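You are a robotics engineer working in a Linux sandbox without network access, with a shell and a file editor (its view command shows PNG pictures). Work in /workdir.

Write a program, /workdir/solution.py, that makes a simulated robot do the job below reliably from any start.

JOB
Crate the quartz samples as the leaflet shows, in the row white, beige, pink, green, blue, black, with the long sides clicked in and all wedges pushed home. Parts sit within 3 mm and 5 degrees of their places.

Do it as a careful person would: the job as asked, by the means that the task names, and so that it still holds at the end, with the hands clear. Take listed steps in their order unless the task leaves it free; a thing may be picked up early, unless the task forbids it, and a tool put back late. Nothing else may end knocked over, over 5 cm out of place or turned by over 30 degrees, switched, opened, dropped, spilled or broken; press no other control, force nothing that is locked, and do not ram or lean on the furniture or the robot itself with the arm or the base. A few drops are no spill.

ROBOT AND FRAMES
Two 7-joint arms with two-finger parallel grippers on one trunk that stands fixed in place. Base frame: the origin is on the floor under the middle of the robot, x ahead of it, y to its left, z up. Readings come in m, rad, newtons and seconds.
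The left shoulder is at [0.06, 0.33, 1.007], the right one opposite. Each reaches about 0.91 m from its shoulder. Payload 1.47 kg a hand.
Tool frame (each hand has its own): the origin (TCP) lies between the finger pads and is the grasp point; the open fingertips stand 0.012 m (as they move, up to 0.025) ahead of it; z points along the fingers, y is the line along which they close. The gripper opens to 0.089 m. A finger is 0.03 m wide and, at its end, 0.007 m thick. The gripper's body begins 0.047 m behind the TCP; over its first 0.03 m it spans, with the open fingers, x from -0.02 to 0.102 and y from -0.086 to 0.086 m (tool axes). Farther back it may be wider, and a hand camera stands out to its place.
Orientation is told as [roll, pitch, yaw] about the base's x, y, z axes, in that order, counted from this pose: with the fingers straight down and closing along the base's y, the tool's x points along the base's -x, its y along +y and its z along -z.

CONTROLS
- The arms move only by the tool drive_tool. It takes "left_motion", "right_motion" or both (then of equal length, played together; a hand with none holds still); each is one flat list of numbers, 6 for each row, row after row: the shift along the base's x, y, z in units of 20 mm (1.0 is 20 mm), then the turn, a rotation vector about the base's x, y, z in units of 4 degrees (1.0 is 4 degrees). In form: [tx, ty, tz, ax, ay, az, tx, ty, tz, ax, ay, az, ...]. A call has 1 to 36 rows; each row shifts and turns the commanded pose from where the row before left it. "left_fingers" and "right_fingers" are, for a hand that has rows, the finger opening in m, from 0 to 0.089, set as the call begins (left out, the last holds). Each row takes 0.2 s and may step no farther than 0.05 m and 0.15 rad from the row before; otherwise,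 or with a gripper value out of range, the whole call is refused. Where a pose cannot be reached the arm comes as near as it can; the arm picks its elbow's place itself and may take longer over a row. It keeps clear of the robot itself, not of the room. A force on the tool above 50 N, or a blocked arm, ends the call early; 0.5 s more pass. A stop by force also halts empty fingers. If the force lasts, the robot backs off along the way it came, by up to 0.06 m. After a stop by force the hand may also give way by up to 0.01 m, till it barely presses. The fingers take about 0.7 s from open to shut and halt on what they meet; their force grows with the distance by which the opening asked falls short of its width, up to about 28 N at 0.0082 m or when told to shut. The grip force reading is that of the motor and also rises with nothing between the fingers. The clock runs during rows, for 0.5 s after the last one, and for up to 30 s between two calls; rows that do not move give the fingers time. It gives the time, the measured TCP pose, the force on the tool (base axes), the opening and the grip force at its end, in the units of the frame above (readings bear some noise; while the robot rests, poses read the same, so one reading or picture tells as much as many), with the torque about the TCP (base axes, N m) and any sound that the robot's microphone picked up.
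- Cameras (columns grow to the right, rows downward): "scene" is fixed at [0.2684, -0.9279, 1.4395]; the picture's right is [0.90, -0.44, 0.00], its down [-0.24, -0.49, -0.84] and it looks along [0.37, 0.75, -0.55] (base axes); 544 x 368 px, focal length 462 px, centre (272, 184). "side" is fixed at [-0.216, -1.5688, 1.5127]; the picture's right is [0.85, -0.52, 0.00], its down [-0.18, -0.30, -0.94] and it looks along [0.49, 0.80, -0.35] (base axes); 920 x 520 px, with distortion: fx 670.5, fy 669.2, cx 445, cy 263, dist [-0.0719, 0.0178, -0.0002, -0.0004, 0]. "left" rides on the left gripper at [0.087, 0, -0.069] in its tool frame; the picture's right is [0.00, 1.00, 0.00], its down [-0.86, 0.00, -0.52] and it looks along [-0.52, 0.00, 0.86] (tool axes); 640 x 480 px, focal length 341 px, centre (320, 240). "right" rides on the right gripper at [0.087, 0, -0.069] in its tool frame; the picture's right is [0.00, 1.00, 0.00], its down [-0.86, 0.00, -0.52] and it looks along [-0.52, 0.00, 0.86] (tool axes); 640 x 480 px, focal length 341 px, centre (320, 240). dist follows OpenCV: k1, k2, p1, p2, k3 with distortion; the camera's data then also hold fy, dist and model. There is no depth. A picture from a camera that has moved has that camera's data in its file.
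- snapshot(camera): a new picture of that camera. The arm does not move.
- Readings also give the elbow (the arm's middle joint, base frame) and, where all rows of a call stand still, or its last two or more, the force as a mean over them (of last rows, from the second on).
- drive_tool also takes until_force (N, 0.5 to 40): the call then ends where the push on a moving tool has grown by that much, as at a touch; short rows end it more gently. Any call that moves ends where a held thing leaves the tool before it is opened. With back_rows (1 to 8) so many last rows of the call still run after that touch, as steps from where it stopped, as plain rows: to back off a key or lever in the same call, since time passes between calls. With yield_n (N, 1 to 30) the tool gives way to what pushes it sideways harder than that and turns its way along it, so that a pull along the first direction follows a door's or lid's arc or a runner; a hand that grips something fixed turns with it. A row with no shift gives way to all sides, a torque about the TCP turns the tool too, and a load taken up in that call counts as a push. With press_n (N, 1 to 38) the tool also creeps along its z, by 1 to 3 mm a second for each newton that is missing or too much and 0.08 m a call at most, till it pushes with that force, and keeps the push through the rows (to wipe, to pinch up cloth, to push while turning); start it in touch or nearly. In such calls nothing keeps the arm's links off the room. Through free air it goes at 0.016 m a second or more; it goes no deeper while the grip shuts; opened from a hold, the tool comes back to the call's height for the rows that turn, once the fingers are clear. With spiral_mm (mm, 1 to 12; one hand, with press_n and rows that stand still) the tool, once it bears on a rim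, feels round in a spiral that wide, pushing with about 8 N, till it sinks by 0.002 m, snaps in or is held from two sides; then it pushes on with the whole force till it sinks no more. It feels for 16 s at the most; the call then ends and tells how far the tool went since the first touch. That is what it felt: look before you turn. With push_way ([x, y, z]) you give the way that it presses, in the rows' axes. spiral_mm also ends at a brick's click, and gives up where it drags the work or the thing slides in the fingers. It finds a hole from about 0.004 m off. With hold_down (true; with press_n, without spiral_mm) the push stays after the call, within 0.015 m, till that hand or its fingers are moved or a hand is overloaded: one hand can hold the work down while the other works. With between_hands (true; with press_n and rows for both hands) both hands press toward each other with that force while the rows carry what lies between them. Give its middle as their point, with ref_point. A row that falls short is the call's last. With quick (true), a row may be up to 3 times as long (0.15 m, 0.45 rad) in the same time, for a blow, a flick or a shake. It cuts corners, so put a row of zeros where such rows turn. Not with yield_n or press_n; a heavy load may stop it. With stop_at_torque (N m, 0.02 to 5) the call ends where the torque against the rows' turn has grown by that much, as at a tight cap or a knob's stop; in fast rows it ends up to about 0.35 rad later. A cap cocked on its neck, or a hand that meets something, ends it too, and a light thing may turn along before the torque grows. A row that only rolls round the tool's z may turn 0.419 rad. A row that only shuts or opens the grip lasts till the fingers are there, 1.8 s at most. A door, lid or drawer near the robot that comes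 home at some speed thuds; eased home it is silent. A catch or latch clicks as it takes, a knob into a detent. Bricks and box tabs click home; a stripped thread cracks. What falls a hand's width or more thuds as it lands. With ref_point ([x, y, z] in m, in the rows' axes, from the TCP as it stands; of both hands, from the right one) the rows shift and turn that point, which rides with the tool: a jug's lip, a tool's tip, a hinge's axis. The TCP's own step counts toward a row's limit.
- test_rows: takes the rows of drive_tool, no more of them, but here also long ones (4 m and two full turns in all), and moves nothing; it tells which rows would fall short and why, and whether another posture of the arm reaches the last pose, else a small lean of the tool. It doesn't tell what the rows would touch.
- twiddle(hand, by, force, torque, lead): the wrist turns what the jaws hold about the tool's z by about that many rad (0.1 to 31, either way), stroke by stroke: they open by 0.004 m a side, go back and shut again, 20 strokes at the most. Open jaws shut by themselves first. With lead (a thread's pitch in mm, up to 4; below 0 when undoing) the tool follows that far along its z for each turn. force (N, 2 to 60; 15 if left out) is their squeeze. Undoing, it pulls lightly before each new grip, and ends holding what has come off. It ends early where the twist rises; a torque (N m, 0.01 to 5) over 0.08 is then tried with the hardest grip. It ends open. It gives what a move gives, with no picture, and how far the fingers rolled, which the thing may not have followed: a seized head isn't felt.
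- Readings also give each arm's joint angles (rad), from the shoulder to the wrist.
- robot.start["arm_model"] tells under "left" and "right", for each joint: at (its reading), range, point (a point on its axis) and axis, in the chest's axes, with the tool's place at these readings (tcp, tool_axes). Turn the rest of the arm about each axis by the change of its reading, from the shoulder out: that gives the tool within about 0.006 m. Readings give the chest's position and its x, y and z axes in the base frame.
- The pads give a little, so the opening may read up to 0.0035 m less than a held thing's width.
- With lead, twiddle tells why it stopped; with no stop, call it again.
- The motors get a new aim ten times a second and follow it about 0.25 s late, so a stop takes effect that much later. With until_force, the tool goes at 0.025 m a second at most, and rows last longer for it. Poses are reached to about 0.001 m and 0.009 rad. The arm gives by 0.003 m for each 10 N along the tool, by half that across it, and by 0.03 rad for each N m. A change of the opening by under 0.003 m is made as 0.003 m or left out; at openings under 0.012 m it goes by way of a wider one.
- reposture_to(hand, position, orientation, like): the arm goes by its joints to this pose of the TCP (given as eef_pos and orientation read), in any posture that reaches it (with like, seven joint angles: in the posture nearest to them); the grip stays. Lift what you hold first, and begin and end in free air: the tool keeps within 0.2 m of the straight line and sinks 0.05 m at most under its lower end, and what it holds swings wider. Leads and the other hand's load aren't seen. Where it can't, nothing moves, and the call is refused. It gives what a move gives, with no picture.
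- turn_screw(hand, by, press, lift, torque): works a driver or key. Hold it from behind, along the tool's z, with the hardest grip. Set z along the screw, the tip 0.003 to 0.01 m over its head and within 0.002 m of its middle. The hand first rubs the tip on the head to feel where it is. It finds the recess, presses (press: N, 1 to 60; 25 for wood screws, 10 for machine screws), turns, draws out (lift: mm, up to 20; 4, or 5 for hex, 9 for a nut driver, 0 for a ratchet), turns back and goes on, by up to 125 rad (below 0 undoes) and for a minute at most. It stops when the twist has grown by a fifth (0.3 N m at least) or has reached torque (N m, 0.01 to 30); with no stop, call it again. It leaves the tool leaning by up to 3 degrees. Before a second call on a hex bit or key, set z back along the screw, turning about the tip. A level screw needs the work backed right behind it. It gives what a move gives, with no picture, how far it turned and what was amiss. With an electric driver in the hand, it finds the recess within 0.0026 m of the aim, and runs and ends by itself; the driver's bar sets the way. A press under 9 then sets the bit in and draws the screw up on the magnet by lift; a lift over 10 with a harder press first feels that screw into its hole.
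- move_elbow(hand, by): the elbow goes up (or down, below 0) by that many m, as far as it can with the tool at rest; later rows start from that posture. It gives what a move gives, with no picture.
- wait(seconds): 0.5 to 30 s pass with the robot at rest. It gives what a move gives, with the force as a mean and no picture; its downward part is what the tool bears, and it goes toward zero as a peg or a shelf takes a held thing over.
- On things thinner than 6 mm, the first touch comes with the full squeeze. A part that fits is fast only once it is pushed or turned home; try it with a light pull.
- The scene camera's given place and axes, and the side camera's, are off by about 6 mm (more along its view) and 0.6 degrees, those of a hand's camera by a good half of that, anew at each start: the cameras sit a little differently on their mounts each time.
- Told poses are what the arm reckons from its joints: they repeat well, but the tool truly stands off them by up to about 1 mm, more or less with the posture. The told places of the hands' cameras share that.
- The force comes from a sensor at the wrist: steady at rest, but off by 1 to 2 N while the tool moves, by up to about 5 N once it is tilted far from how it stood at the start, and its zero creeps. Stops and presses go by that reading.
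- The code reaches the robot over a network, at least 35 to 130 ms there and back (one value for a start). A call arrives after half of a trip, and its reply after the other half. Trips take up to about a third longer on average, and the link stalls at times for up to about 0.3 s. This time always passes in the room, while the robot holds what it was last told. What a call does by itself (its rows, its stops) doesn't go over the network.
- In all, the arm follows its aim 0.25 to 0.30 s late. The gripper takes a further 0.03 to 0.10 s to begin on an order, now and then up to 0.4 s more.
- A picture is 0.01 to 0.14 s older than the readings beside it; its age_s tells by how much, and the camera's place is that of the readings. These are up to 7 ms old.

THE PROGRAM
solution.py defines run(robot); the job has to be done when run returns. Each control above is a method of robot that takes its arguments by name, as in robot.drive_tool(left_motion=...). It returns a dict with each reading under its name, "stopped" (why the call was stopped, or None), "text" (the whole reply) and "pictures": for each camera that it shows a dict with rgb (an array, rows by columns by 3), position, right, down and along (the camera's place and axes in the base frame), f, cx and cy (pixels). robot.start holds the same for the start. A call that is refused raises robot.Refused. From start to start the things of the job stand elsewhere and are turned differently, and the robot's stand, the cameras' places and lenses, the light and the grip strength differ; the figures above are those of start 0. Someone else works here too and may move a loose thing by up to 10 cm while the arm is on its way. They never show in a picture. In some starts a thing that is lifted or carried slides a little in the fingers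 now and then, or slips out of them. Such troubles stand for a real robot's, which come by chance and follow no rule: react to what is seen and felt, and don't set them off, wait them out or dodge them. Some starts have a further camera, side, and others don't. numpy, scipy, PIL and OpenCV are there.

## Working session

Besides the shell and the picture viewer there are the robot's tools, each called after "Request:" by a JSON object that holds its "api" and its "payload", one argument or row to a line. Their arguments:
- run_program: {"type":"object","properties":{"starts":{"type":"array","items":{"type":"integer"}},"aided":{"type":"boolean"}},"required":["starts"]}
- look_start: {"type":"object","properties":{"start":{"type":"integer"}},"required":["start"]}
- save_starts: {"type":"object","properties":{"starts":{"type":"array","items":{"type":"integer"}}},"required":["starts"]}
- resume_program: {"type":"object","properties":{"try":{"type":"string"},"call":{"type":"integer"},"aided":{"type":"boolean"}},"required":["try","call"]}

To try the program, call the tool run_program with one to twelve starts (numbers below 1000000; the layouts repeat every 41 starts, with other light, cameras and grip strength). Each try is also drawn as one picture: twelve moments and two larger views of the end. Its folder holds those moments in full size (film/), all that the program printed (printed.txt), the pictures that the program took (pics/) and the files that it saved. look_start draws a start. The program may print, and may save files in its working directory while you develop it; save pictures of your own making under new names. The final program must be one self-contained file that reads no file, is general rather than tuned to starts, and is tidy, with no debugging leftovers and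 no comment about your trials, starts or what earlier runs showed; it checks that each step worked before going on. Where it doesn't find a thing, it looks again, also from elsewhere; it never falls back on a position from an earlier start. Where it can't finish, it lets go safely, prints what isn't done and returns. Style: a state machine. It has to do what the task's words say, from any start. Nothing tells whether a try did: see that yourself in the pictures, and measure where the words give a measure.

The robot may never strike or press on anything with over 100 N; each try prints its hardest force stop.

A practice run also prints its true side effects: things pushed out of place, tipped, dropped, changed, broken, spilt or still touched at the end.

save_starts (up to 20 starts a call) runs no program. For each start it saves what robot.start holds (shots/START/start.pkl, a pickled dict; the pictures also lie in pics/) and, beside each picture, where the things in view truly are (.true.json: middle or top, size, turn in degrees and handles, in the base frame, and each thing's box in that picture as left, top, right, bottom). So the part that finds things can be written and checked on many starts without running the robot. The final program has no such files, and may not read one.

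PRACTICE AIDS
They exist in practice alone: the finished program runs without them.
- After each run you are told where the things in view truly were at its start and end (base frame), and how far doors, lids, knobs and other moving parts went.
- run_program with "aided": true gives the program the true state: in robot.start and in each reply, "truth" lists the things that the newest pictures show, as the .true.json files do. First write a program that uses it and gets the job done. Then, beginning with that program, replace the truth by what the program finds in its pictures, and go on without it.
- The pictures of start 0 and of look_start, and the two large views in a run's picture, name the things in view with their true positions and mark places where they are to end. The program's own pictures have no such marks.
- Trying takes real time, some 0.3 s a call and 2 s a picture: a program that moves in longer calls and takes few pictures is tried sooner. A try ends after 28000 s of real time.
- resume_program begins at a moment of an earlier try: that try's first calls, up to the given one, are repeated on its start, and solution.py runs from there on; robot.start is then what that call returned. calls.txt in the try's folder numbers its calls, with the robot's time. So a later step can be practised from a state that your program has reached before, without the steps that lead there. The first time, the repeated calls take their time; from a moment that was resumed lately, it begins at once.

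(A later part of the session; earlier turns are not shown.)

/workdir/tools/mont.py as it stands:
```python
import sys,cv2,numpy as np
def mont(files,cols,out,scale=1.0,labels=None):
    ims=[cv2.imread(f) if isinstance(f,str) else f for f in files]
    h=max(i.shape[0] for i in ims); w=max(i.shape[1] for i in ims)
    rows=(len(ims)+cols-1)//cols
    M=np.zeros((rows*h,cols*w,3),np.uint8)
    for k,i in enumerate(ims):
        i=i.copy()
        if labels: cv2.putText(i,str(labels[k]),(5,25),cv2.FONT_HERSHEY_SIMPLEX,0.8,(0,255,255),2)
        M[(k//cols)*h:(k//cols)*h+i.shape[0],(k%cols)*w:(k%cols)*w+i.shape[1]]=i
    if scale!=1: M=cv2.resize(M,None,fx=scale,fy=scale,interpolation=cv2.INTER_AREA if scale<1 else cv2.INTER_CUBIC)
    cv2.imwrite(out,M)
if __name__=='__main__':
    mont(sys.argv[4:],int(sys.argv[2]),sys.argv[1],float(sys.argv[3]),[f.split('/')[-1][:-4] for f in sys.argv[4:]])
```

View /workdir/view/m.png

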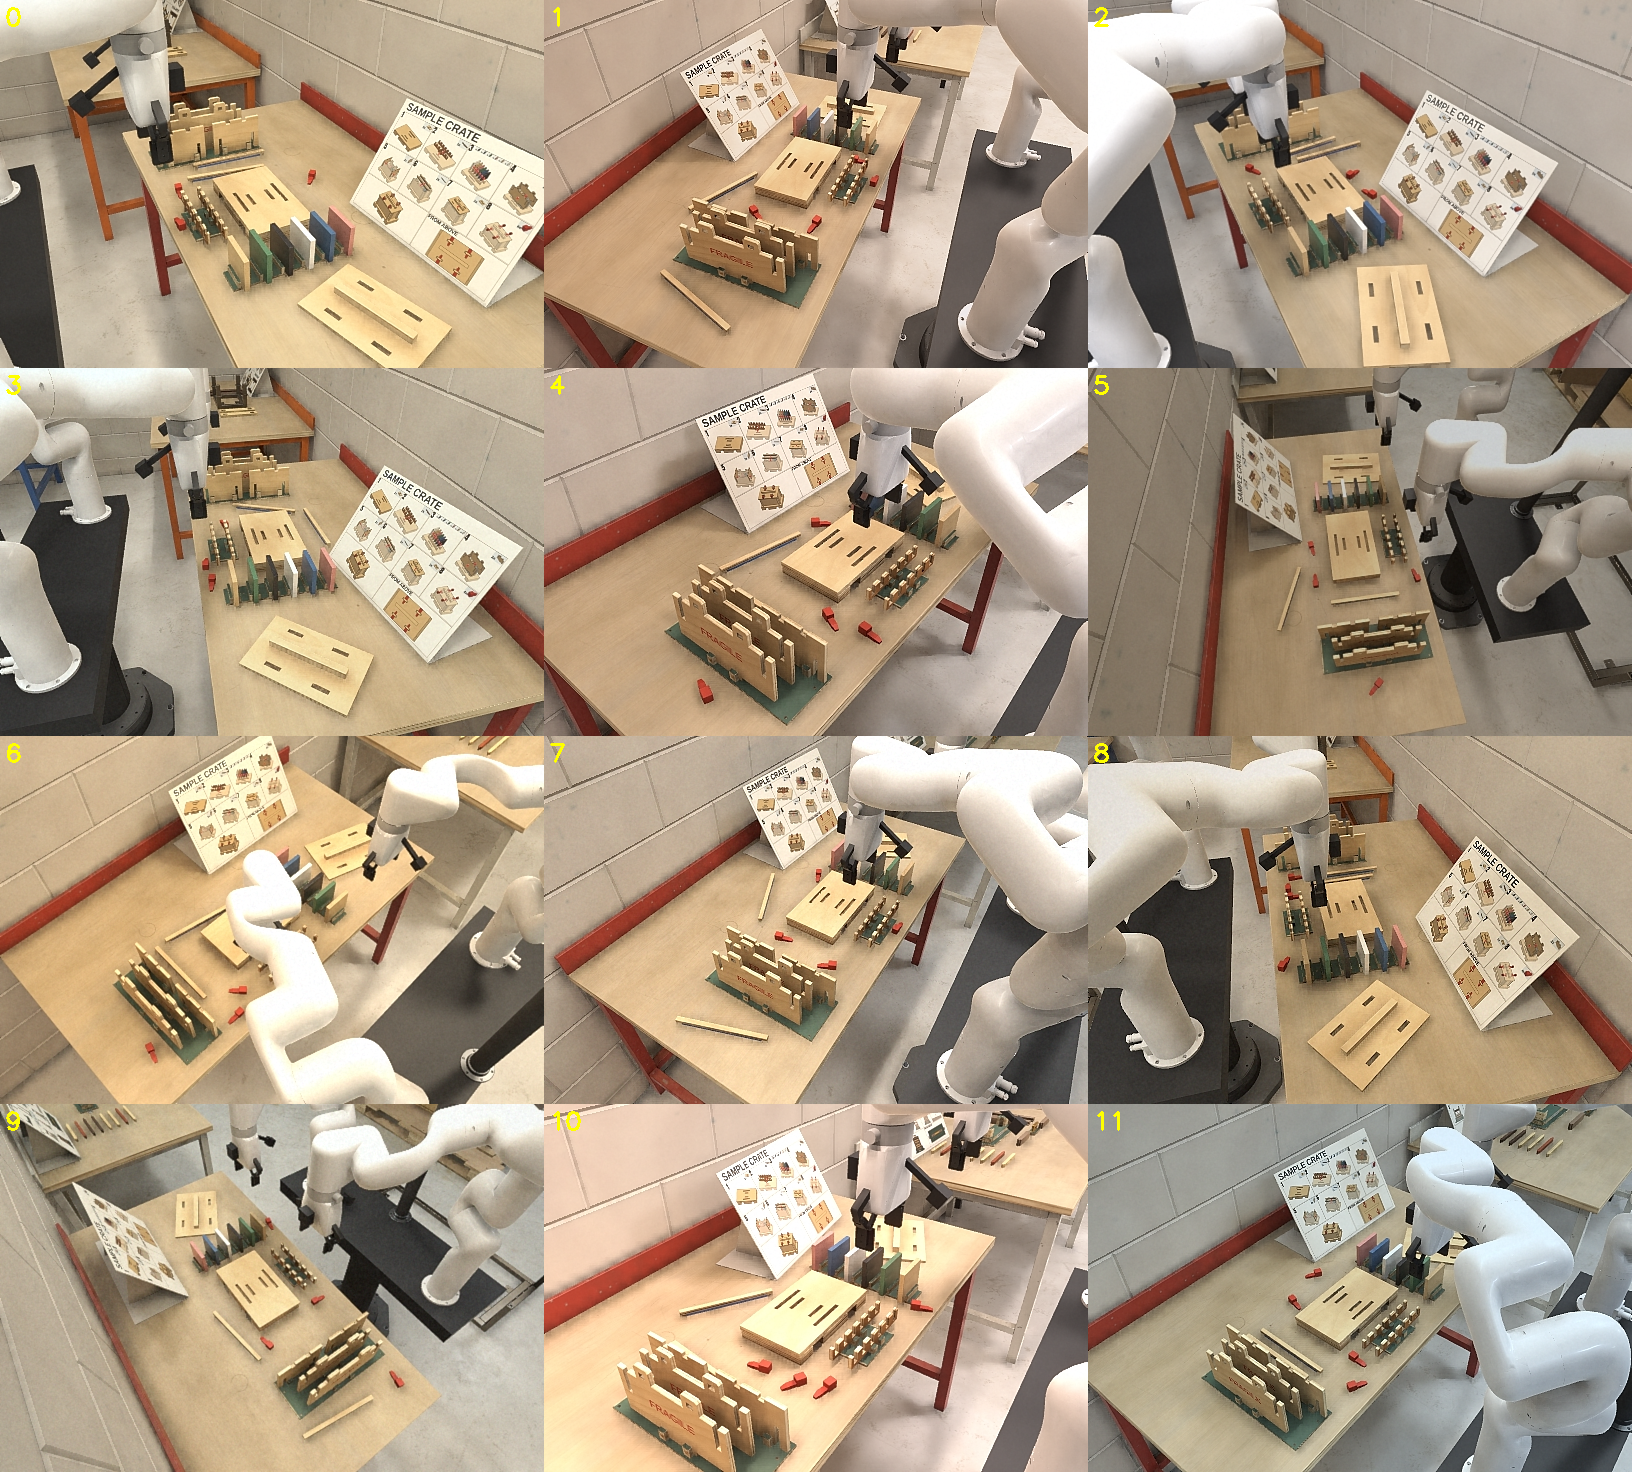

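```bash
cd /workdir; python3 - <<'E'
import json,glob,pickle
for s in range(40):
    th={}
    for f in glob.glob(f'/workdir/shots/{s}/pics/*.true.json'):
        for t in json.load(open(f))['things']:
            th[(t['name'],tuple(t['centre']))]=t
    combs=sorted(k[1] for k in th if 'comb' in k[0])
    o=combs[0]
    sm=sorted((k[1][0],k[0][:2]+k[0][2],k[1][1]) for k in th if 'sample' in k[0])
    def rel(n): return [(round(k[1][0]-o[0],3),round(k[1][1]-o[1],3),int(th[k]['yaw'])) for k in sorted(th) if n in k[0]]
    print(s,o,''.join(x[1]+' ' for x in sm), 'lid',rel('lid'),'bat',rel('batten'),'w',rel('wedge'), set(k[0] for k in th)-{'notched comb','short crate end','padded batten','red crate wedge','slotted crate lid'}-set(k[0] for k in th if 'sample' in k[0]), rel('end') if s<3 or rel('end')!=[(0.062,0.31,0),(0.238,0.31,0)] else '')
E
```

```text
0 (0.5, -0.03, 0.766) bei gre bla whi blu pin  lid [(0.216, -0.423, 109)] bat [(0.157, 0.19, -7), (0.195, 0.264, -2)] w [(0.007, 0.154, 173), (0.202, 0.516, 31), (0.363, 0.062, 137)] set() [(0.062, 0.31, 0), (0.238, 0.31, 0)]
1 (0.45, 0.02, 0.766) bei gre bla whi blu pin  lid [(0.163, -0.416, -177)] bat [(0.2, 0.49, 164), (0.337, 0.161, 67)] w [(-0.04, -0.057, 178), (0.052, 0.185, -8), (0.207, 0.209, 60)] set() [(0.062, 0.31, 0), (0.238, 0.31, 0)]
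2 (0.4, -0.03, 0.766) bei gre bla whi blu pin  lid [(0.159, -0.436, 65)] bat [(0.234, 0.249, 5), (0.294, 0.193, 0)] w [(0.043, 0.206, -148), (0.299, -0.059, 16), (0.305, 0.047, -67)] set() [(0.062, 0.31, 0), (0.238, 0.31, 0)]
3 (0.45, 0.02, 0.766) bei gre bla whi blu pin  lid [(0.147, -0.457, 137)] bat [(0.194, 0.21, -25), (0.337, 0.057, -88)] w [(-0.033, -0.063, -9), (0.044, 0.145, 14), (0.275, 0.479, -68)] set() 
4 (0.45, 0.12, 0.766) bei gre bla whi blu pin  lid [(0.219, -0.433, 160)] bat [(0.169, 0.248, -1), (0.339, 0.113, -102)] w [(-0.01, 0.163, 84), (0.073, 0.184, 64), (0.145, 0.461, -112)] set() 
5 (0.4, 0.07, 0.766) bei gre bla whi blu pin  lid [(0.123, -0.393, 175)] bat [(0.157, 0.203, 180), (0.402, 0.164, 71)] w [(-0.026, 0.143, -171), (0.17, 0.475, -49), (0.314, 0.113, -180)] set() 
6 (0.45, 0.12, 0.766) bei gre bla whi blu pin  lid [(0.168, -0.446, 72)] bat [(0.207, 0.257, -1), (0.299, 0.11, 80)] w [(-0.006, 0.236, 1), (0.047, 0.179, -47), (0.073, 0.462, 73)] set() 
7 (0.4, 0.02, 0.766) bei gre bla whi blu pin  lid [(0.218, -0.405, 28)] bat [(0.178, 0.505, 20), (0.379, 0.066, -63)] w [(-0.034, -0.031, 177), (0.069, 0.209, -63), (0.226, 0.187, 106)] set() 
8 (0.35, 0.02, 0.766) bei gre bla whi blu pin  lid [(0.144, -0.419, 35)] bat [(0.198, 0.181, -178), (0.225, 0.229, 1)] w [(0.011, 0.185, -4), (0.025, 0.127, -89), (0.042, 0.239, -87)] set() 
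9 (0.4, -0.03, 0.766) bei gre bla whi blu pin  lid [(0.165, -0.453, -118)] bat [(0.223, 0.473, 173), (0.323, 0.102, -82)] w [(0.016, 0.489, 167), (0.026, 0.149, 88), (0.259, 0.177, -172)] set() 
10 (0.45, 0.12, 0.766) bei gre bla whi blu pin  lid [(0.178, -0.455, 116)] bat [(0.243, 0.249, -6), (0.365, 0.062, 58)] w [(0.017, 0.162, -11), (0.075, 0.183, -29), (0.161, 0.184, -78)] set() 
11 (0.45, 0.12, 0.766) bei gre bla whi blu pin  lid [(0.124, -0.416, 26)] bat [(0.196, 0.215, -1), (0.212, 0.253, -1)] w [(-0.013, 0.194, 153), (0.036, 0.131, 88), (0.313, 0.076, 75)] set() 
12 (0.45, -0.03, 0.766) bei gre bla whi blu pin  lid [(0.193, -0.397, -166)] bat [(0.201, 0.266, 0), (0.394, 0.108, -66)] w [(-0.007, 0.201, -2), (0.199, 0.178, 83), (0.222, 0.436, -85)] set() 
13 (0.4, 0.07, 0.766) bei gre bla whi blu pin  lid [(0.13, -0.429, 31)] bat [(0.191, 0.238, 9), (0.198, 0.172, 175)] w [(-0.039, 0.263, -1), (0.023, 0.148, 13), (0.035, 0.244, 121)] set() 
14 (0.5, -0.08, 0.766) bei gre bla whi blu pin  lid [(0.133, -0.455, -124)] bat [(0.164, 0.474, 165), (0.297, 0.104, -89)] w [(0.014, 0.171, 39), (0.11, 0.18, 22), (0.193, 0.241, -111)] set() 
15 (0.35, 0.07, 0.766) bei gre bla whi blu pin  lid [(0.153, -0.43, -92)] bat [(0.207, 0.265, 4), (0.315, 0.161, -2)] w [(0.057, 0.164, -174), (0.311, -0.109, 147), (0.334, -0.001, 113)] set() 
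16 (0.45, -0.08, 0.766) bei gre bla whi blu pin  lid [(0.156, -0.433, 25)] bat [(0.11, 0.245, -2), (0.319, 0.117, -110)] w [(-0.029, 0.131, 84), (0.058, 0.141, -30), (0.211, 0.514, -83)] set() 
17 (0.45, -0.08, 0.766) bei gre bla whi blu pin  lid [(0.158, -0.459, 127)] bat [(0.218, 0.253, -4), (0.234, 0.182, -2)] w [(0.012, 0.238, -97), (0.058, 0.151, 175), (0.363, 0.108, 55)] set() 
18 (0.5, 0.07, 0.766) bei gre bla whi blu pin  lid [(0.221, -0.453, 39)] bat [(0.186, 0.167, -177)] w [(-0.002, 0.141, 4), (0.015, -0.356, -8), (0.14, 0.224, 113), (0.315, -0.055, 4)] set() 
19 (0.5, -0.031, 0.766) bei gre bla whi blu pin  lid [(0.146, -0.468, -9)] bat [(0.131, 0.241, 3), (0.376, 0.086, -32)] w [(0.076, 0.183, 128), (0.162, 0.189, -115), (0.241, 0.189, -89)] set() [(0.062, 0.311, 0), (0.238, 0.311, 0)]
20 (0.45, 0.12, 0.766) bei gre bla whi blu pin  lid [(0.142, -0.446, 176)] bat [(0.191, 0.188, 169), (0.217, 0.258, -6)] w [(-0.009, 0.258, 11), (0.006, 0.145, -4), (0.345, -0.006, 169)] set() 
21 (0.45, -0.03, 0.766) bei gre bla whi blu pin  lid [(0.103, -0.389, 17)] bat [(0.21, 0.255, 0), (0.343, 0.131, -62)] w [(-0.019, 0.198, 164), (0.11, 0.201, -132), (0.209, 0.179, 129)] set() 
22 (0.35, 0.02, 0.766) bei gre bla whi blu pin  lid [(0.151, -0.455, -31)] bat [(0.197, 0.232, -4), (0.268, 0.164, 0)] w [(0.009, 0.167, 136), (0.036, -0.141, 86), (0.079, 0.495, 137)] set() 
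23 (0.4, 0.02, 0.766) bei gre bla whi blu pin  lid [(0.13, -0.411, 7)] bat [(0.14, 0.262, 3), (0.238, 0.209, 9)] w [(-0.048, 0.117, 2), (0.084, 0.205, -40), (0.172, 0.479, 118)] set() 
24 (0.45, -0.08, 0.766) bei gre bla whi blu pin  lid [(0.184, -0.433, 138)] bat [(0.256, 0.261, 1), (0.372, 0.09, 59)] w [(-0.019, 0.19, 130), (0.072, 0.221, -132), (0.13, 0.186, 6)] set() 
25 (0.4, 0.07, 0.766) bei gre bla whi blu pin  lid [(0.167, -0.443, 109)] bat [(0.315, 0.461, -4), (0.39, 0.02, 54)] w [(-0.022, 0.216, 174), (0.124, 0.231, 24), (0.14, 0.479, 146)] set() 
26 (0.5, 0.02, 0.766) bei gre bla whi blu pin  lid [(0.147, -0.438, -64)] bat [(0.21, 0.21, 0), (0.307, 0.252, -6)] w [(-0.032, 0.182, 176), (0.008, 0.241, -177), (0.033, 0.144, 120)] set() 
27 (0.5, 0.02, 0.766) bei gre bla whi blu pin  lid [(0.214, -0.426, -13)] bat [(0.21, 0.21, 0), (0.271, 0.254, -3)] w [(0.034, 0.13, -73), (0.035, 0.249, -74), (0.332, 0.117, 65)] set() 
28 (0.4, 0.07, 0.766) bei gre bla whi blu pin  lid [(0.141, -0.437, 129)] bat [(0.108, 0.244, 3), (0.343, 0.135, -112)] w [(-0.046, -0.044, 7), (0.017, 0.158, 140), (0.2, 0.183, 83)] set() 
29 (0.5, -0.03, 0.766) bei gre bla whi blu pin  lid [(0.15, -0.392, 9)] bat [(0.291, 0.261, 9), (0.31, 0.2, 179)] w [(0.009, 0.142, -19), (0.046, -0.13, -80), (0.386, 0.067, -133)] set() 
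30 (0.5, 0.02, 0.766) bei gre bla whi blu pin  lid [(0.138, -0.453, -10)] bat [(0.136, 0.186, -11), (0.19, 0.504, -144)] w [(-0.026, 0.158, -29), (-0.013, 0.248, -170), (0.095, 0.26, 159)] set() 
31 (0.35, -0.03, 0.766) bei gre bla whi blu pin  lid [(0.114, -0.417, -164)] bat [(0.209, 0.257, -4), (0.251, 0.466, -176)] w [(-0.004, 0.242, 18), (0.04, 0.149, -139), (0.209, 0.184, 30)] set() 
32 (0.5, 0.02, 0.766) bei gre bla whi blu pin  lid [(0.149, -0.428, -13)] bat [(0.189, 0.187, -9), (0.325, 0.021, -83)] w [(-0.035, 0.099, 178), (0.02, 0.164, -101), (0.138, 0.494, -114)] set() 
33 (0.5, -0.08, 0.766) bei gre bla whi blu pin  lid [(0.137, -0.438, -111)] bat [(-0.044, 0.14, 86), (0.142, 0.258, -2)] w [(0.048, 0.183, -127), (0.239, 0.479, 8), (0.314, 0.169, 47)] set() 
34 (0.5, 0.12, 0.766) bei gre bla whi blu pin  lid [(0.135, -0.427, -162)] bat [(0.174, 0.245, 0), (0.305, 0.022, -79)] w [(0.02, 0.231, 139), (0.108, 0.468, -91), (0.22, 0.168, 78)] set() 
35 (0.4, -0.08, 0.766) bei gre bla whi blu pin  lid [(0.189, -0.461, -139)] bat [(0.098, 0.219, 7), (0.252, 0.475, 165)] w [(-0.035, 0.028, 5), (0.029, 0.164, 63), (0.308, 0.122, -93)] set() 
36 (0.4, -0.03, 0.766) bei gre bla whi blu pin  lid [(0.203, -0.465, 9)] bat [(0.238, 0.254, 174), (0.282, 0.181, 12)] w [(-0.061, 0.009, 15), (0.033, 0.243, 149), (0.04, 0.166, 104)] set() 
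37 (0.4, 0.12, 0.766) bei gre bla whi blu pin  lid [(0.124, -0.407, -18)] bat [(0.219, 0.201, -6), (0.336, 0.264, 176)] w [(-0.031, -0.042, 175), (0.022, 0.198, -60), (0.041, 0.139, -122)] set() 
38 (0.5, -0.03, 0.766) bei gre bla whi blu pin  lid [(0.124, -0.451, 163)] bat [(0.278, 0.269, 2), (0.349, 0.205, 15)] w [(0.002, 0.188, -51), (0.026, 0.252, -42), (0.36, 0.045, -39)] set() 
39 (0.35, 0.02, 0.766) bei gre bla whi blu pin  lid [(0.13, -0.43, -3)] bat [(0.22, 0.263, 4), (0.26, 0.202, 12)] w [(0.034, 0.172, 175), (0.034, 0.229, 80), (0.314, 0.042, -24)] set() 
```

```bash
cd /workdir; cat > tools/base.py <<'E'
import numpy as np, cv2, pickle, time
from scipy.spatial.transform import Rotation as Rot
R0=np.diag([-1.,1.,-1.])
def Rof(rpy): return Rot.from_euler('xyz',rpy).as_matrix()@R0
def rpy_of(R): return Rot.from_matrix(R@R0).as_euler('xyz')
def Ryaw(y,pitch=0,roll=0): return Rot.from_euler('z',y,degrees=True).as_matrix()@Rot.from_euler('y',pitch,degrees=True).as_matrix()@Rot.from_euler('x',roll,degrees=True).as_matrix()@R0
class B:
    def __init__(s,robot):
        s.r=robot; s.last=robot.start
        s.cmd={h:s.pose(h) for h in('left','right')}
        s.n=0
    def pose(s,h): return np.array(s.last[h+'_eef_pos']),Rof(s.last[h+'_orientation'])
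    def rows(s,h,p,R,step=0.04,ang=0.13,n=None):
        p0,Ra=s.cmd[h]
        if R is None: R=Ra
        d=np.array(p)-p0; rv=Rot.from_matrix(R@Ra.T).as_rotvec()
        if n is None: n=max(1,int(np.ceil(max(np.linalg.norm(d)/step,np.linalg.norm(rv)/ang))))
        return [list(np.r_[d/n/0.02,np.degrees(rv)/n/4])]*n
    def go(s,h,p,R=None,step=0.04,fingers=None,**kw):
        if R is None: R=s.cmd[h][1]
        rows=s.rows(h,p,R,step)
        for i in range(0,len(rows),36):
            a={h+'_motion':[float(x) for r in rows[i:i+36] for x in r]}
            if fingers is not None: a[h+'_fingers']=fingers
            s.last=s.r.drive_tool(**a,**kw)
        s.cmd[h]=(np.array(p,float),R)
        pp,RR=s.pose(h)
        err=np.linalg.norm(pp-p)
        print(h,'go',np.round(p,4),'->',pp,'rpy',s.last[h+'_orientation'],'F',s.last[h+'_force'],'w',s.last[h+'_grip_width'],'stop',s.last['stopped'],'t',s.last['clock'])
        if s.last['stopped'] or err>0.005: s.cmd[h]=(pp,RR); print(s.last['text'])
        return s.last
    def snap(s,c,name=None):
        r=s.r.snapshot(camera=c); p=r['pictures'][c]
        if name: pickle.dump(p,open(name+'.pkl','wb'))
        return p
    def look(s,h,campos,target,yaw=None):
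        # put the camera at campos, looking at target
        campos=np.array(campos,float); a=np.array(target)-campos; a/=np.linalg.norm(a)
        if yaw is None: yaw=np.degrees(np.arctan2(a[1],a[0]))
        rt=np.array([-np.sin(np.radians(yaw)),np.cos(np.radians(yaw)),0]); rt-=a*(rt@a); rt/=np.linalg.norm(rt)
        dn=np.cross(a,rt)
        C=np.array([[0,1,0],[-0.855,0,-0.519],[-0.519,0,0.855]]).T
        R=np.stack([rt,dn,a],1)@np.linalg.inv(C)
        U,_,V=np.linalg.svd(R); R=U@V
        s.go(h,campos-R@np.array([0.087,0,-0.069]),R)
E
cat tools/base.py > solution.py; cat >> solution.py <<'E'
def run(robot):
    b=B(robot)
    print(robot.start.get('truth'))
    b.go('right',[0.5,-0.25,1.1],Ryaw(0,-20)); print(b.last['text']); print(b.last.keys(), b.last['pictures'].keys())
    b.snap('right')
    b.look('right',[0.6,-0.3,1.08],[0.92,-0.27,0.87],0); b.snap('right')
    b.look('right',[0.68,-0.3,1.08],[0.92,-0.27,0.92],0); b.snap('right')
E
```

```text
(no output)
```

Request:
{"api": "run_program", "payload": {
  "starts": [0],
  "aided": true
}}

```text
start 0: the program ran to its end; ended at 4 s after 6 calls; force stops 0; side effects: none; picture: runs/003_start0/film.png
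truly, at the start (base frame, m): notched comb middle [0.5, -0.03, 0.766], turned -90.0 degrees; short crate end middle [0.562, 0.28, 0.798], turned 0.0 degrees; padded batten middle [0.695, 0.234, 0.747], turned -2.0 degrees; notched comb middle [0.544, -0.03, 0.766], turned -90.0 degrees; short crate end middle [0.738, 0.28, 0.798], turned 0.0 degrees; padded batten middle [0.657, 0.16, 0.747], turned -7.0 degrees; white quartz sample middle [0.675, -0.245, 0.786], turned -90.0 degrees; beige quartz sample middle [0.525, -0.245, 0.786], turned -90.0 degrees; pink quartz sample middle [0.775, -0.245, 0.786], turned -90.0 degrees; green quartz sample middle [0.575, -0.245, 0.786], turned -90.0 degrees; blue quartz sample middle [0.725, -0.245, 0.786], turned -90.0 degrees; black quartz sample middle [0.625, -0.245, 0.786], turned -90.0 degrees; slotted crate lid middle [0.716, -0.453, 0.753], turned 109.0 degrees; red crate wedge middle [0.863, 0.032, 0.75], turned 137.0 degrees; red crate wedge middle [0.507, 0.124, 0.75], turned 173.0 degrees; red crate wedge middle [0.702, 0.486, 0.75], turned 31.0 degrees
truly, at the end (base frame, m): notched comb middle [0.5, -0.03, 0.766], turned -90.0 degrees; short crate end middle [0.562, 0.28, 0.798], turned 0.0 degrees; padded batten middle [0.695, 0.234, 0.747], turned -2.0 degrees; notched comb middle [0.544, -0.03, 0.766], turned -90.0 degrees; short crate end middle [0.738, 0.28, 0.798], turned 0.0 degrees; padded batten middle [0.657, 0.16, 0.747], turned -7.0 degrees; white quartz sample middle [0.675, -0.245, 0.786], turned -90.0 degrees; beige quartz sample middle [0.525, -0.245, 0.786], turned -90.0 degrees; pink quartz sample middle [0.775, -0.245, 0.786], turned -90.0 degrees; green quartz sample middle [0.575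, -0.245, 0.786], turned -90.0 degrees; blue quartz sample middle [0.725, -0.245, 0.786], turned -90.0 degrees; black quartz sample middle [0.625, -0.245, 0.786], turned -90.0 degrees; slotted crate lid middle [0.716, -0.453, 0.753], turned 109.0 degrees; red crate wedge middle [0.863, 0.032, 0.75], turned 137.0 degrees; red crate wedge middle [0.507, 0.124, 0.75], turned 173.0 degrees; red crate wedge middle [0.702, 0.486, 0.75], turned 31.0 degrees
{'name': 'blue quartz sample', 'centre': [0.725, -0.245, 0.786], 'size': [0.09, 0.012, 0.08], 'yaw': -90.0, 'tilt': 0, 'foot_top_z': [0.746, 0.826]}, {'name': 'black quartz sample', 'centre': [0.625, -0.245, 0.786], 'size': [0.09, 0.012, 0.08], 'yaw': -90.0, 'tilt': 0, 'foot_top_z': [0.746, 0.826]}, {'name': 'slotted crate lid', 'centre': [0.716, -0.453, 0.753], 'size': [0.244, 0.164, 0.027], 'yaw': 109.0, 'tilt': 0, 'foot_top_z': [0.74, 0.767]}, {'name': 'red crate wedge', 'centre': [0.863, 0.032, 0.75], 'size': [0.018, 0.052, 0.02], 'yaw': 137.0, 'tilt': 0, 'foot_top_z': [0.74, 0.76]}, {'name': 'red crate wedge', 'centre': [0.507, 0.124, 0.75], 'size': [0.018, 0.052, 0.02], 'yaw': 173.0, 'tilt': 0, 'foot_top_z': [0.74, 0.76]}, {'name': 'red crate wedge', 'centre': [0.702, 0.486, 0.75], 'size': [0.018, 0.052, 0.02], 'yaw': 31.0, 'tilt': 0, 'foot_top_z': [0.74, 0.76]}]
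right go [ 0.5  -0.25  1.1 ] -> [ 0.5    -0.2504  1.1   ] rpy [0.002, -0.347, -0.003] F [-0.6, 0.2, -0.1] w 0.0889 stop None t 1.3
clock: 1.3
left_eef_pos: [0.4445, 0.1276, 1.0451]
left_orientation: [-0.002, 0.0, 0.0]
left_force: [0.0, 0.0, 0.0]
left_torque: [-0.01, -0.01, 0.0]
left_grip_width: 0.0889
left_grasp_force: 0.0
left_joint angles: [0.998, -0.173, -0.473, 1.981, -0.08, 1.314, -2.588]
left_elbow: [0.078, 0.346, 1.3041]
right_eef_pos: [0.5, -0.2504, 1.1]
right_orientation: [0.002, -0.347, -0.003]
right_force: [-0.6, 0.2, -0.1]
right_torque: [-0.03, -0.1, -0.02]
right_grip_width: 0.0889
right_grasp_force: 0.1
right_joint angles: [1.342, -0.637, -0.831, 2.101, -0.675, 1.237, -2.447]
right_elbow: [0.065, -0.4809, 1.264]
right joints allow a turn about the tool's z of: [5.934, -0.873]
chest position: [0.0001, 0.0, 1.0069]
chest axes: [[1.0, 0.0, 0.0], [0.0, 1.0, 0.0], [0.0, 0.0, 1.0]]
dict_keys(['stopped', 'text', 'clock', 'left_eef_pos', 'left_orientation', 'left_force', 'left_torque', 'left_grip_width', 'left_grasp_force', 'left_joint angles', 'left_elbow', 'right_eef_pos', 'right_orientation', 'right_force', 'right_torque', 'right_grip_width', 'right_grasp_force', 'right_joint angles', 'right_elbow', "right joints allow a turn about the tool's z of", 'chest position', 'chest axes', 'truth', 'pictures']) dict_keys([])
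right go [ 0.7079 -0.2919  1.0553] -> [ 0.7087 -0.2923  1.0555] rpy [0.049, -0.442, 0.047] F [-0.3, -0.1, -0.4] w 0.0889 stop None t 3.3
right go [ 0.7876 -0.2892  1.0546] -> [ 0.7881 -0.2902  1.0548] rpy [0.063, -0.438, 0.058] F [-0.2, 0.2, 0.3] w 0.0889 stop None t 4.3
```

```bash
cd /workdir; ls -R runs/003_start0; cat runs/003_start0/calls.txt; ls
```

```text
runs/003_start0:
calls.txt
film
film.png
pics
printed.txt
solution.py

runs/003_start0/film:
00_0s.png
01_0s.png
02_0s.png
03_0s.png
04_0s.png
05_0s.png
06_4s.png
07_4s.png
08_4s.png
09_4s.png
10_4s.png
11_4s.png

runs/003_start0/pics:
000_left.json
000_left.png
000_right.json
000_right.png
000_scene.json
000_scene.png
000_side.json
000_side.png
002_right.json
002_right.png
004_right.json
004_right.png
006_right.json
006_right.png
1 1.3 s drive_tool
2 1.3 s snapshot
3 3.3 s drive_tool
4 3.3 s snapshot
5 4.3 s drive_tool
6 4.4 s snapshot
pics
runs
shots
solution.py
start0
tools
view
```

View /workdir/runs/003_start0/film.png

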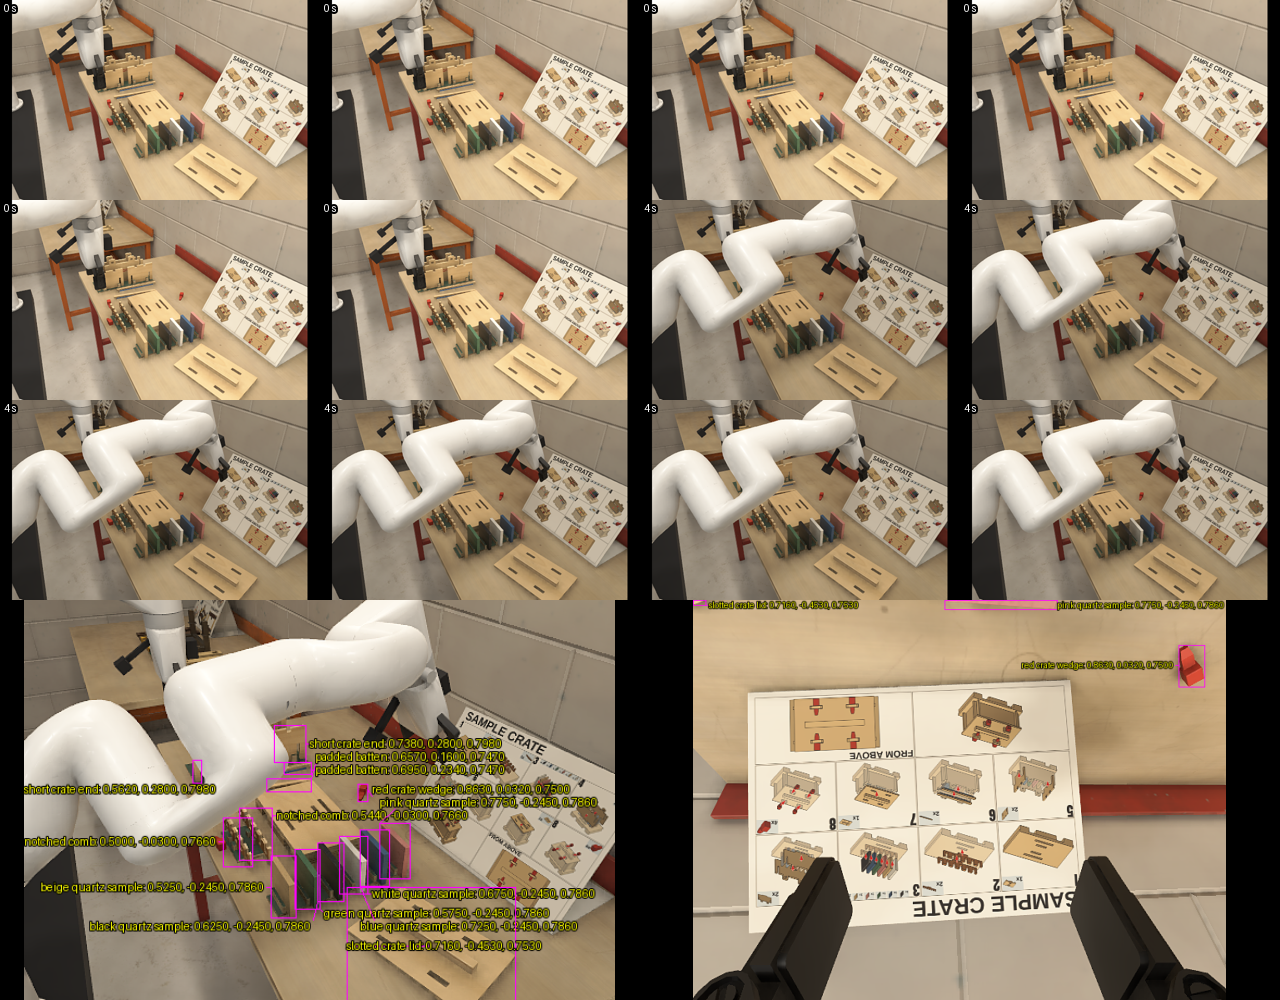

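```bash
cd /workdir; cat > tools/cam.py <<'E'
import json,numpy as np,cv2
class Cam:
    def __init__(s,path):
        path=path.replace('.png','').replace('.json','')
        d=json.load(open(path+'.json')); s.d=d
        s.p=np.array(d['position']); s.R=np.array([d['right'],d['down'],d['along']]); s.f=d['f']; s.c=np.array([d['cx'],d['cy']])
        s.im=cv2.imread(path+'.png')
    def ray(s,u,v):
        r=np.array([(u-s.c[0])/s.f,(v-s.c[1])/s.f,1])@s.R; return r/np.linalg.norm(r)
    def onz(s,u,v,z):
        r=s.ray(u,v); return s.p+r*(z-s.p[2])/r[2]
    def on(s,u,v,ax,val):
        r=s.ray(u,v); return s.p+r*(val-s.p[ax])/r[ax]
    def proj(s,P):
        q=(np.asarray(P)-s.p)@s.R.T; return q[...,:2]/q[...,2:]*s.f+s.c
    def rect(s,o,ex,ey,w,h,res):
        U,V=np.meshgrid(np.arange(int(w/res))*res,np.arange(int(h/res))*res)
        P=np.array(o)+U[...,None]*np.array(ex)+V[...,None]*np.array(ey)
        q=s.proj(P).astype(np.float32)-0.5
        return cv2.remap(s.im,q[...,0],q[...,1],cv2.INTER_CUBIC)
def tri(obs):
    A=np.zeros((3,3));b=np.zeros(3)
    for c,u,v in obs:
        r=c.ray(u,v); M=np.eye(3)-np.outer(r,r); A+=M; b+=M@c.p
    return np.linalg.solve(A,b)
E
python3 tools/mont.py view/m.png 3 1 runs/003_start0/pics/00[246]_right.png
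```

```text
(no output)
```

View /workdir/view/m.png

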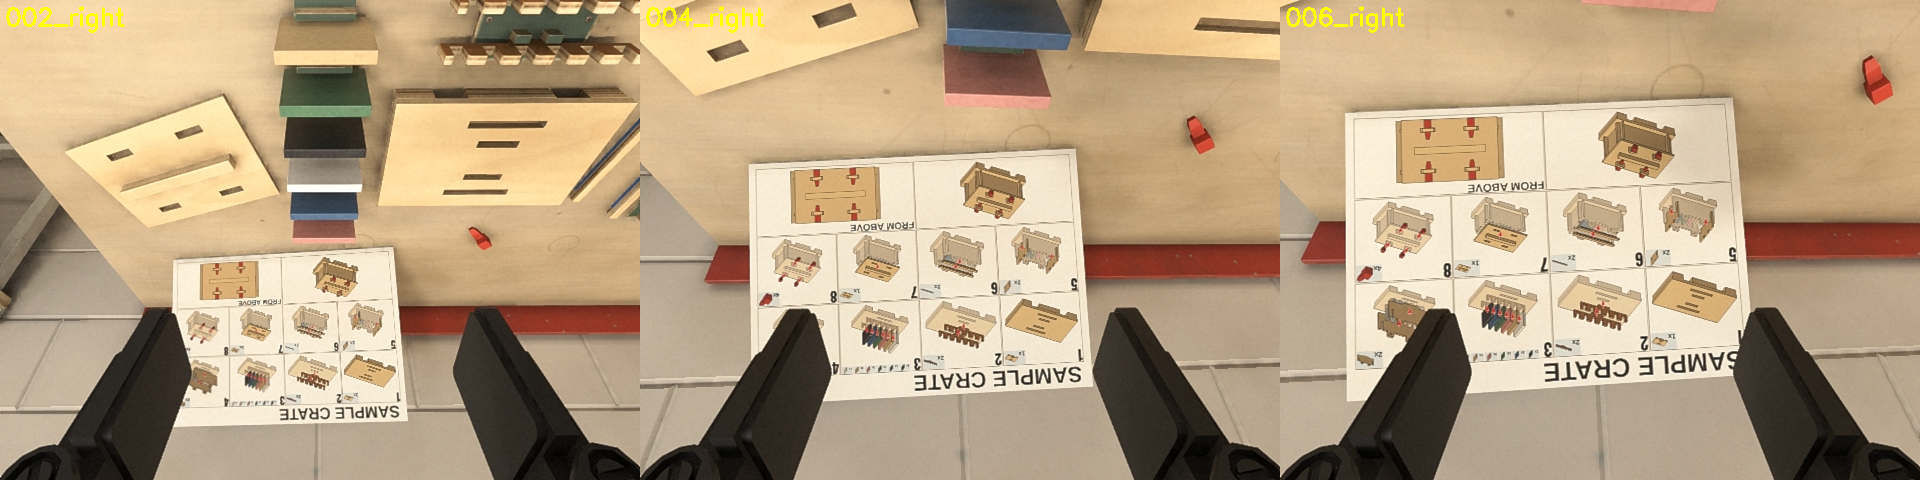

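```bash
cd /workdir; python3 - <<'E'
import sys; sys.path.insert(0,'tools')
from cam import *
a,b,c=[Cam(f'runs/003_start0/pics/00{i}_right') for i in (2,4,6)]
print(tri([(a,174,259),(b,750-640,164),(c,1346-1280,113)]))
print(tri([(a,393,247),(b,1075-640,149),(c,1733-1280,97)]))
print(tri([(a,408,421),(b,1093-640,386)]))
E
python3 -c "
import sys; sys.path.insert(0,'tools')
from mont import mont
mont([f'shots/{i}/pics/000_{c}.png' for i in (8,22,31) for c in ('right','left')],2,'view/m.png',1.0)
"
```

```text
[ 0.92663928 -0.5325579   0.75203814]
[ 0.88778559 -0.11944207  0.75347823]
[ 1.04689448 -0.10059581  1.00809812]
```

View /workdir/view/m.png

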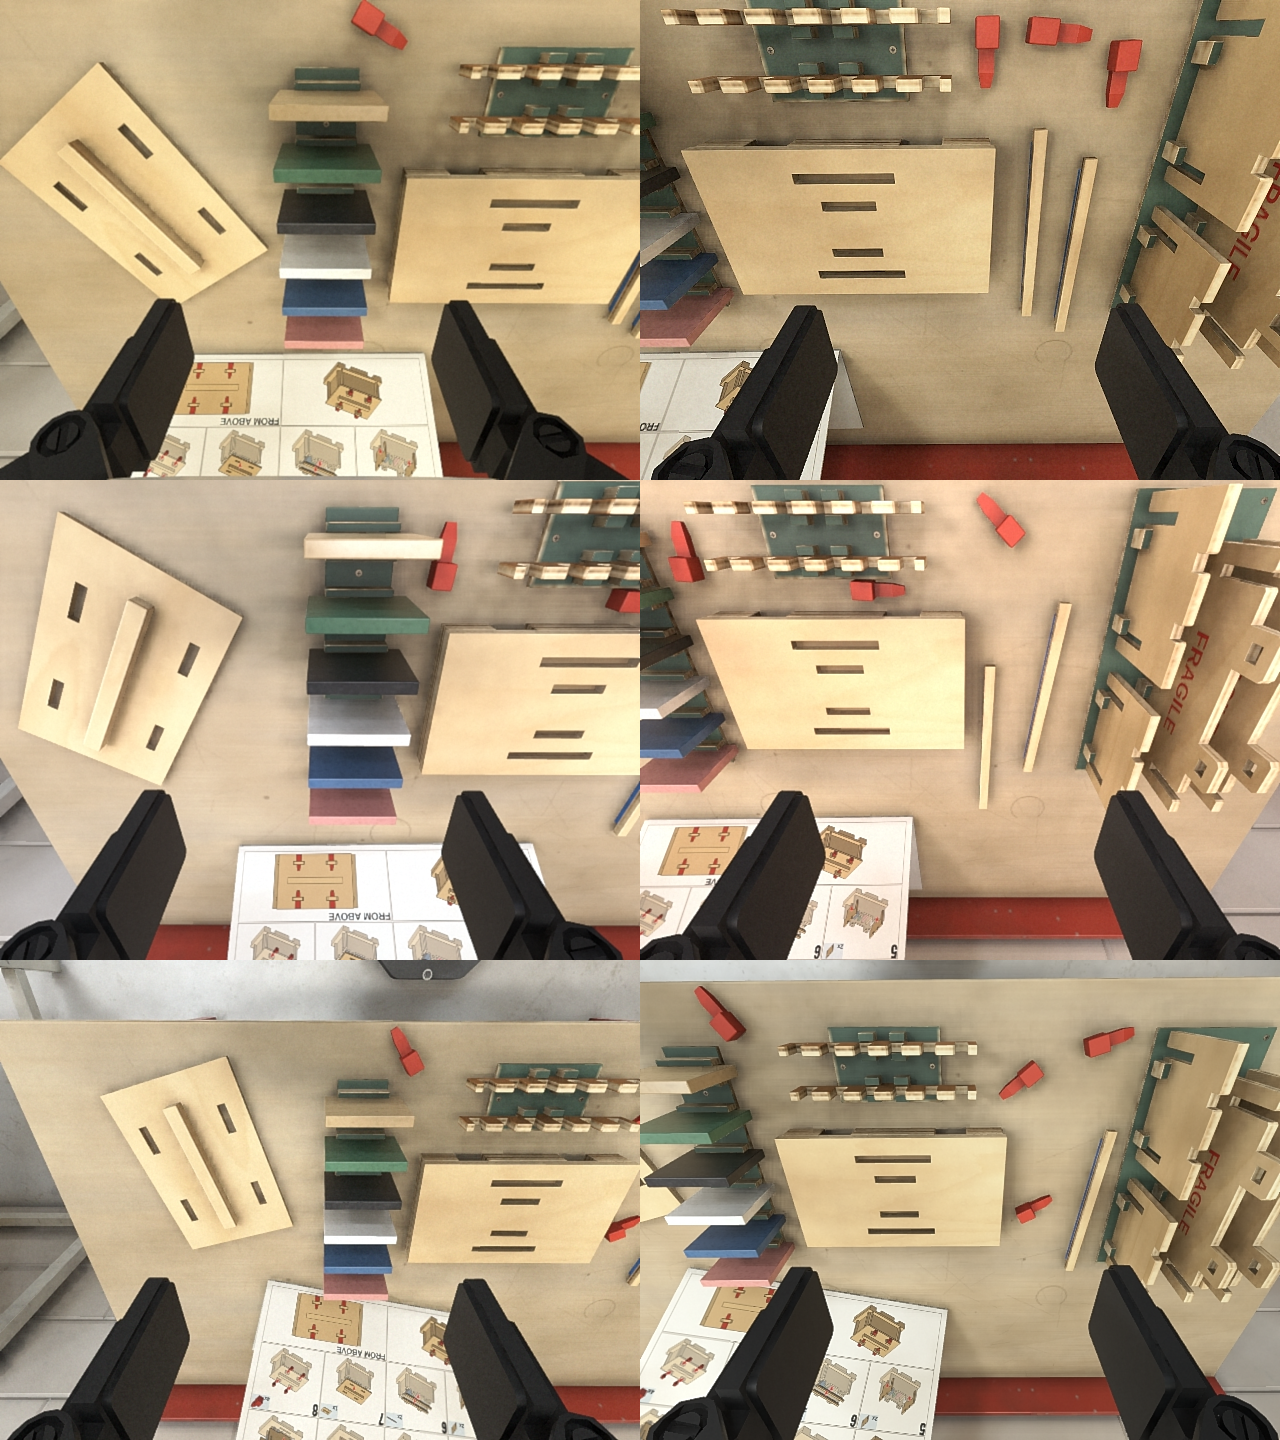

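```bash
cd /workdir; python3 - <<'E'
import sys; sys.path.insert(0,'tools')
from cam import *
a=Cam('shots/8/pics/000_right')
print(a.onz(425,353,0.753),a.onz(200,353,0.753))
E
cat tools/base.py > solution.py; cat >> solution.py <<'E'
def run(robot):
    b=B(robot)
    p=robot.start['pictures']['right']
    def onz(u,v,z):
        r=p['right']*(u-320)/p['f']+p['down']*(v-240)/p['f']+p['along']; return p['position']+r*(z-p['position'][2])/r[2]
    o=onz(425,353,0.753); ex=onz(200,353,0.753)-o; ex/=np.linalg.norm(ex)
    fw=np.array([-ex[1],ex[0],0]); up=fw*0.53+np.array([0,0,0.848]); n=np.cross(ex,up)
    if n[2]<0: n=-n
    yaw=np.degrees(np.arctan2(fw[1],fw[0]))
    b.go('left',[0.44,0.35,1.1])
    b.go('right',[0.45,-0.25,1.1],Ryaw(0,-20))
    for v,us in ((0.235,(0.055,0.155,0.26,0.36)),(0.155,(0.36,0.26,0.155,0.055))):
        for u in us:
            t=o+ex*u+up*v
            b.look('right',t+n*0.14+up*0.025,t+up*0.025,yaw); b.snap('right')
    for u in (0.11,0.31):
        t=o+ex*u+up*0.055
        b.look('right',t+n*0.14+up*0.035,t+up*0.03,yaw); b.snap('right')
E
```

```text
[ 0.71941582 -0.05433292  0.753     ] [ 0.71976008 -0.37654883  0.753     ]
```

Request:
{"api": "run_program", "payload": {
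  "starts": [8],
  "aided": true
}}

```text
start 8: the program ran to its end; ended at 25 s after 22 calls; force stops 0; side effects: none; picture: runs/004_start8/film.png
truly, at the start (base frame, m): notched comb middle [0.35, 0.02, 0.766], turned -90.0 degrees; short crate end middle [0.412, 0.33, 0.798], turned 0.0 degrees; padded batten middle [0.575, 0.249, 0.747], turned 1.0 degrees; notched comb middle [0.394, 0.02, 0.766], turned -90.0 degrees; short crate end middle [0.588, 0.33, 0.798], turned 0.0 degrees; padded batten middle [0.548, 0.201, 0.747], turned -178.0 degrees; white quartz sample middle [0.525, -0.195, 0.786], turned -90.0 degrees; beige quartz sample middle [0.375, -0.195, 0.786], turned -90.0 degrees; pink quartz sample middle [0.625, -0.195, 0.786], turned -90.0 degrees; green quartz sample middle [0.425, -0.195, 0.786], turned -90.0 degrees; blue quartz sample middle [0.575, -0.195, 0.786], turned -90.0 degrees; black quartz sample middle [0.475, -0.195, 0.786], turned -90.0 degrees; slotted crate lid middle [0.494, -0.399, 0.753], turned 35.0 degrees; red crate wedge middle [0.392, 0.259, 0.75], turned -87.0 degrees; red crate wedge middle [0.375, 0.147, 0.75], turned -89.0 degrees; red crate wedge middle [0.361, 0.205, 0.75], turned -4.0 degrees
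truly, at the end (base frame, m): notched comb middle [0.35, 0.02, 0.766], turned -90.0 degrees; short crate end middle [0.412, 0.33, 0.798], turned 0.0 degrees; padded batten middle [0.575, 0.249, 0.747], turned 1.0 degrees; notched comb middle [0.394, 0.02, 0.766], turned -90.0 degrees; short crate end middle [0.588, 0.33, 0.798], turned 0.0 degrees; padded batten middle [0.548, 0.201, 0.747], turned -178.0 degrees; white quartz sample middle [0.525, -0.195, 0.786], turned -90.0 degrees; beige quartz sample middle [0.375, -0.195, 0.786], turned -90.0 degrees; pink quartz sample middle [0.625, -0.195, 0.786], turned -90.0 degrees; green quartz sample middle [0.425, -0.195, 0.786], turned -90.0 degrees; blue quartz sample middle [0.575, -0.195, 0.786], turned -90.0 degrees; black quartz sample middle [0.475, -0.195, 0.786], turned -90.0 degrees; slotted crate lid middle [0.494, -0.399, 0.753], turned 35.0 degrees; red crate wedge middle [0.392, 0.259, 0.75], turned -87.0 degrees; red crate wedge middle [0.375, 0.147, 0.75], turned -89.0 degrees; red crate wedge middle [0.361, 0.205, 0.75], turned -4.0 degrees
es: [0.332, 1.054, -0.101, 0.414, -0.045, 1.237, -2.836]
right_elbow: [0.3267, -0.244, 1.106]
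right hand out of reach, approached as far as the arm can: row 11 (row 11: the arm is stretched; short by 0.031 m and 0.0 rad)
right joints allow a turn about the tool's z of: [5.934, -0.175]
chest position: [-0.0001, -0.0, 1.0069]
chest axes: [[1.0, 0.0, 0.0], [0.0, 1.0, 0.0], [0.0, 0.0, 1.0]]
right go [ 0.8474 -0.2092  1.0252] -> [ 0.842  -0.1994  1.0255] rpy [0.0, -0.466, 0.003] F [0.1, 0.3, 0.0] w 0.0888 stop None t 9.5
clock: 9.5
left_eef_pos: [0.4402, 0.3498, 1.1002]
left_orientation: [0.0, 0.0, 0.0]
left_force: [-0.1, -0.2, 0.1]
left_torque: [0.02, -0.01, 0.01]
left_grip_width: 0.0888
left_grasp_force: 0.1
left_joint angles: [0.515, -0.368, -0.452, 1.984, -0.159, 1.494, -3.04]
left_elbow: [0.018, 0.3802, 1.2971]
right_eef_pos: [0.842, -0.1994, 1.0255]
right_orientation: [0.0, -0.466, 0.003]
right_force: [0.1, 0.3, 0.0]
right_torque: [-0.06, 0.01, 0.0]
right_grip_width: 0.0888
right_grasp_force: 0.0
right_joint angles: [0.209, 1.047, -0.089, 0.447, -0.003, 1.19, -2.962]
right_elbow: [0.3351, -0.276, 1.1081]
right hand out of reach, approached as far as the arm can: row 3 (row 3: the arm is stretched; short by 0.011 m and 0.0 rad)
right joints allow a turn about the tool's z of: [6.109, -0.175]
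chest position: [-0.0001, -0.0, 1.0069]
chest axes: [[1.0, 0.0, 0.0], [0.0, 1.0, 0.0], [0.0, 0.0, 1.0]]
right go [ 0.8475 -0.3142  1.0252] -> [ 0.8481 -0.3121  1.0245] rpy [0.0, -0.465, 0.003] F [0.2, -0.1, -0.3] w 0.0888 stop None t 11.6
right go [ 0.8476 -0.4142  1.0252] -> [ 0.8473 -0.4129  1.0247] rpy [0.0, -0.468, -0.002] F [0.1, -0.2, -0.2] w 0.0888 stop None t 13.4
right go [ 0.8052 -0.4142  0.9574] -> [ 0.8057 -0.4139  0.957 ] rpy [0.0, -0.466, 0.0] F [-0.1, 0.3, -0.4] w 0.0888 stop None t 15.6
right go [ 0.8051 -0.3142  0.9574] -> [ 0.8059 -0.3149  0.9572] rpy [-0.002, -0.468, -0.002] F [0.0, -0.4, 0.6] w 0.0888 stop None t 17.0
right go [ 0.805  -0.2092  0.9574] -> [ 0.8055 -0.212   0.9578] rpy [0.0, -0.468, -0.002] F [0.3, -0.3, -0.4] w 0.0888 stop None t 19.1
right go [ 0.8049 -0.1092  0.9574] -> [ 0.805  -0.11    0.9569] rpy [0.0, -0.466, 0.0] F [0.3, 0.6, -0.2] w 0.0888 stop None t 20.6
right go [ 0.7564 -0.1643  0.8772] -> [ 0.7572 -0.1647  0.8777] rpy [-0.001, -0.429, 0.0] F [0.3, -0.3, -0.3] w 0.0888 stop None t 23.1
right go [ 0.7566 -0.3643  0.8772] -> [ 0.7567 -0.3645  0.8769] rpy [0.002, -0.429, 0.001] F [-0.2, 0.5, -0.4] w 0.0888 stop None t 24.9
```

```bash
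cd /workdir; python3 - <<'E'
import sys,glob; sys.path.insert(0,'tools')
from mont import *
fs=sorted(f for f in glob.glob('runs/004_start8/pics/*_right.png') if '000_' not in f)
ims=[cv2.imread(f)[::-1,::-1] for f in fs]
ims=[cv2.resize(np.ascontiguousarray(i[130:480,130:510]),None,fx=2.2,fy=2.2,interpolation=cv2.INTER_CUBIC) for i in ims]
mont(ims[:4],2,'view/m.png'); mont(ims[4:8][::-1],2,'view/m2.png'); mont(ims[8:],2,'view/m3.png')
E
```

```text
(no output)
```

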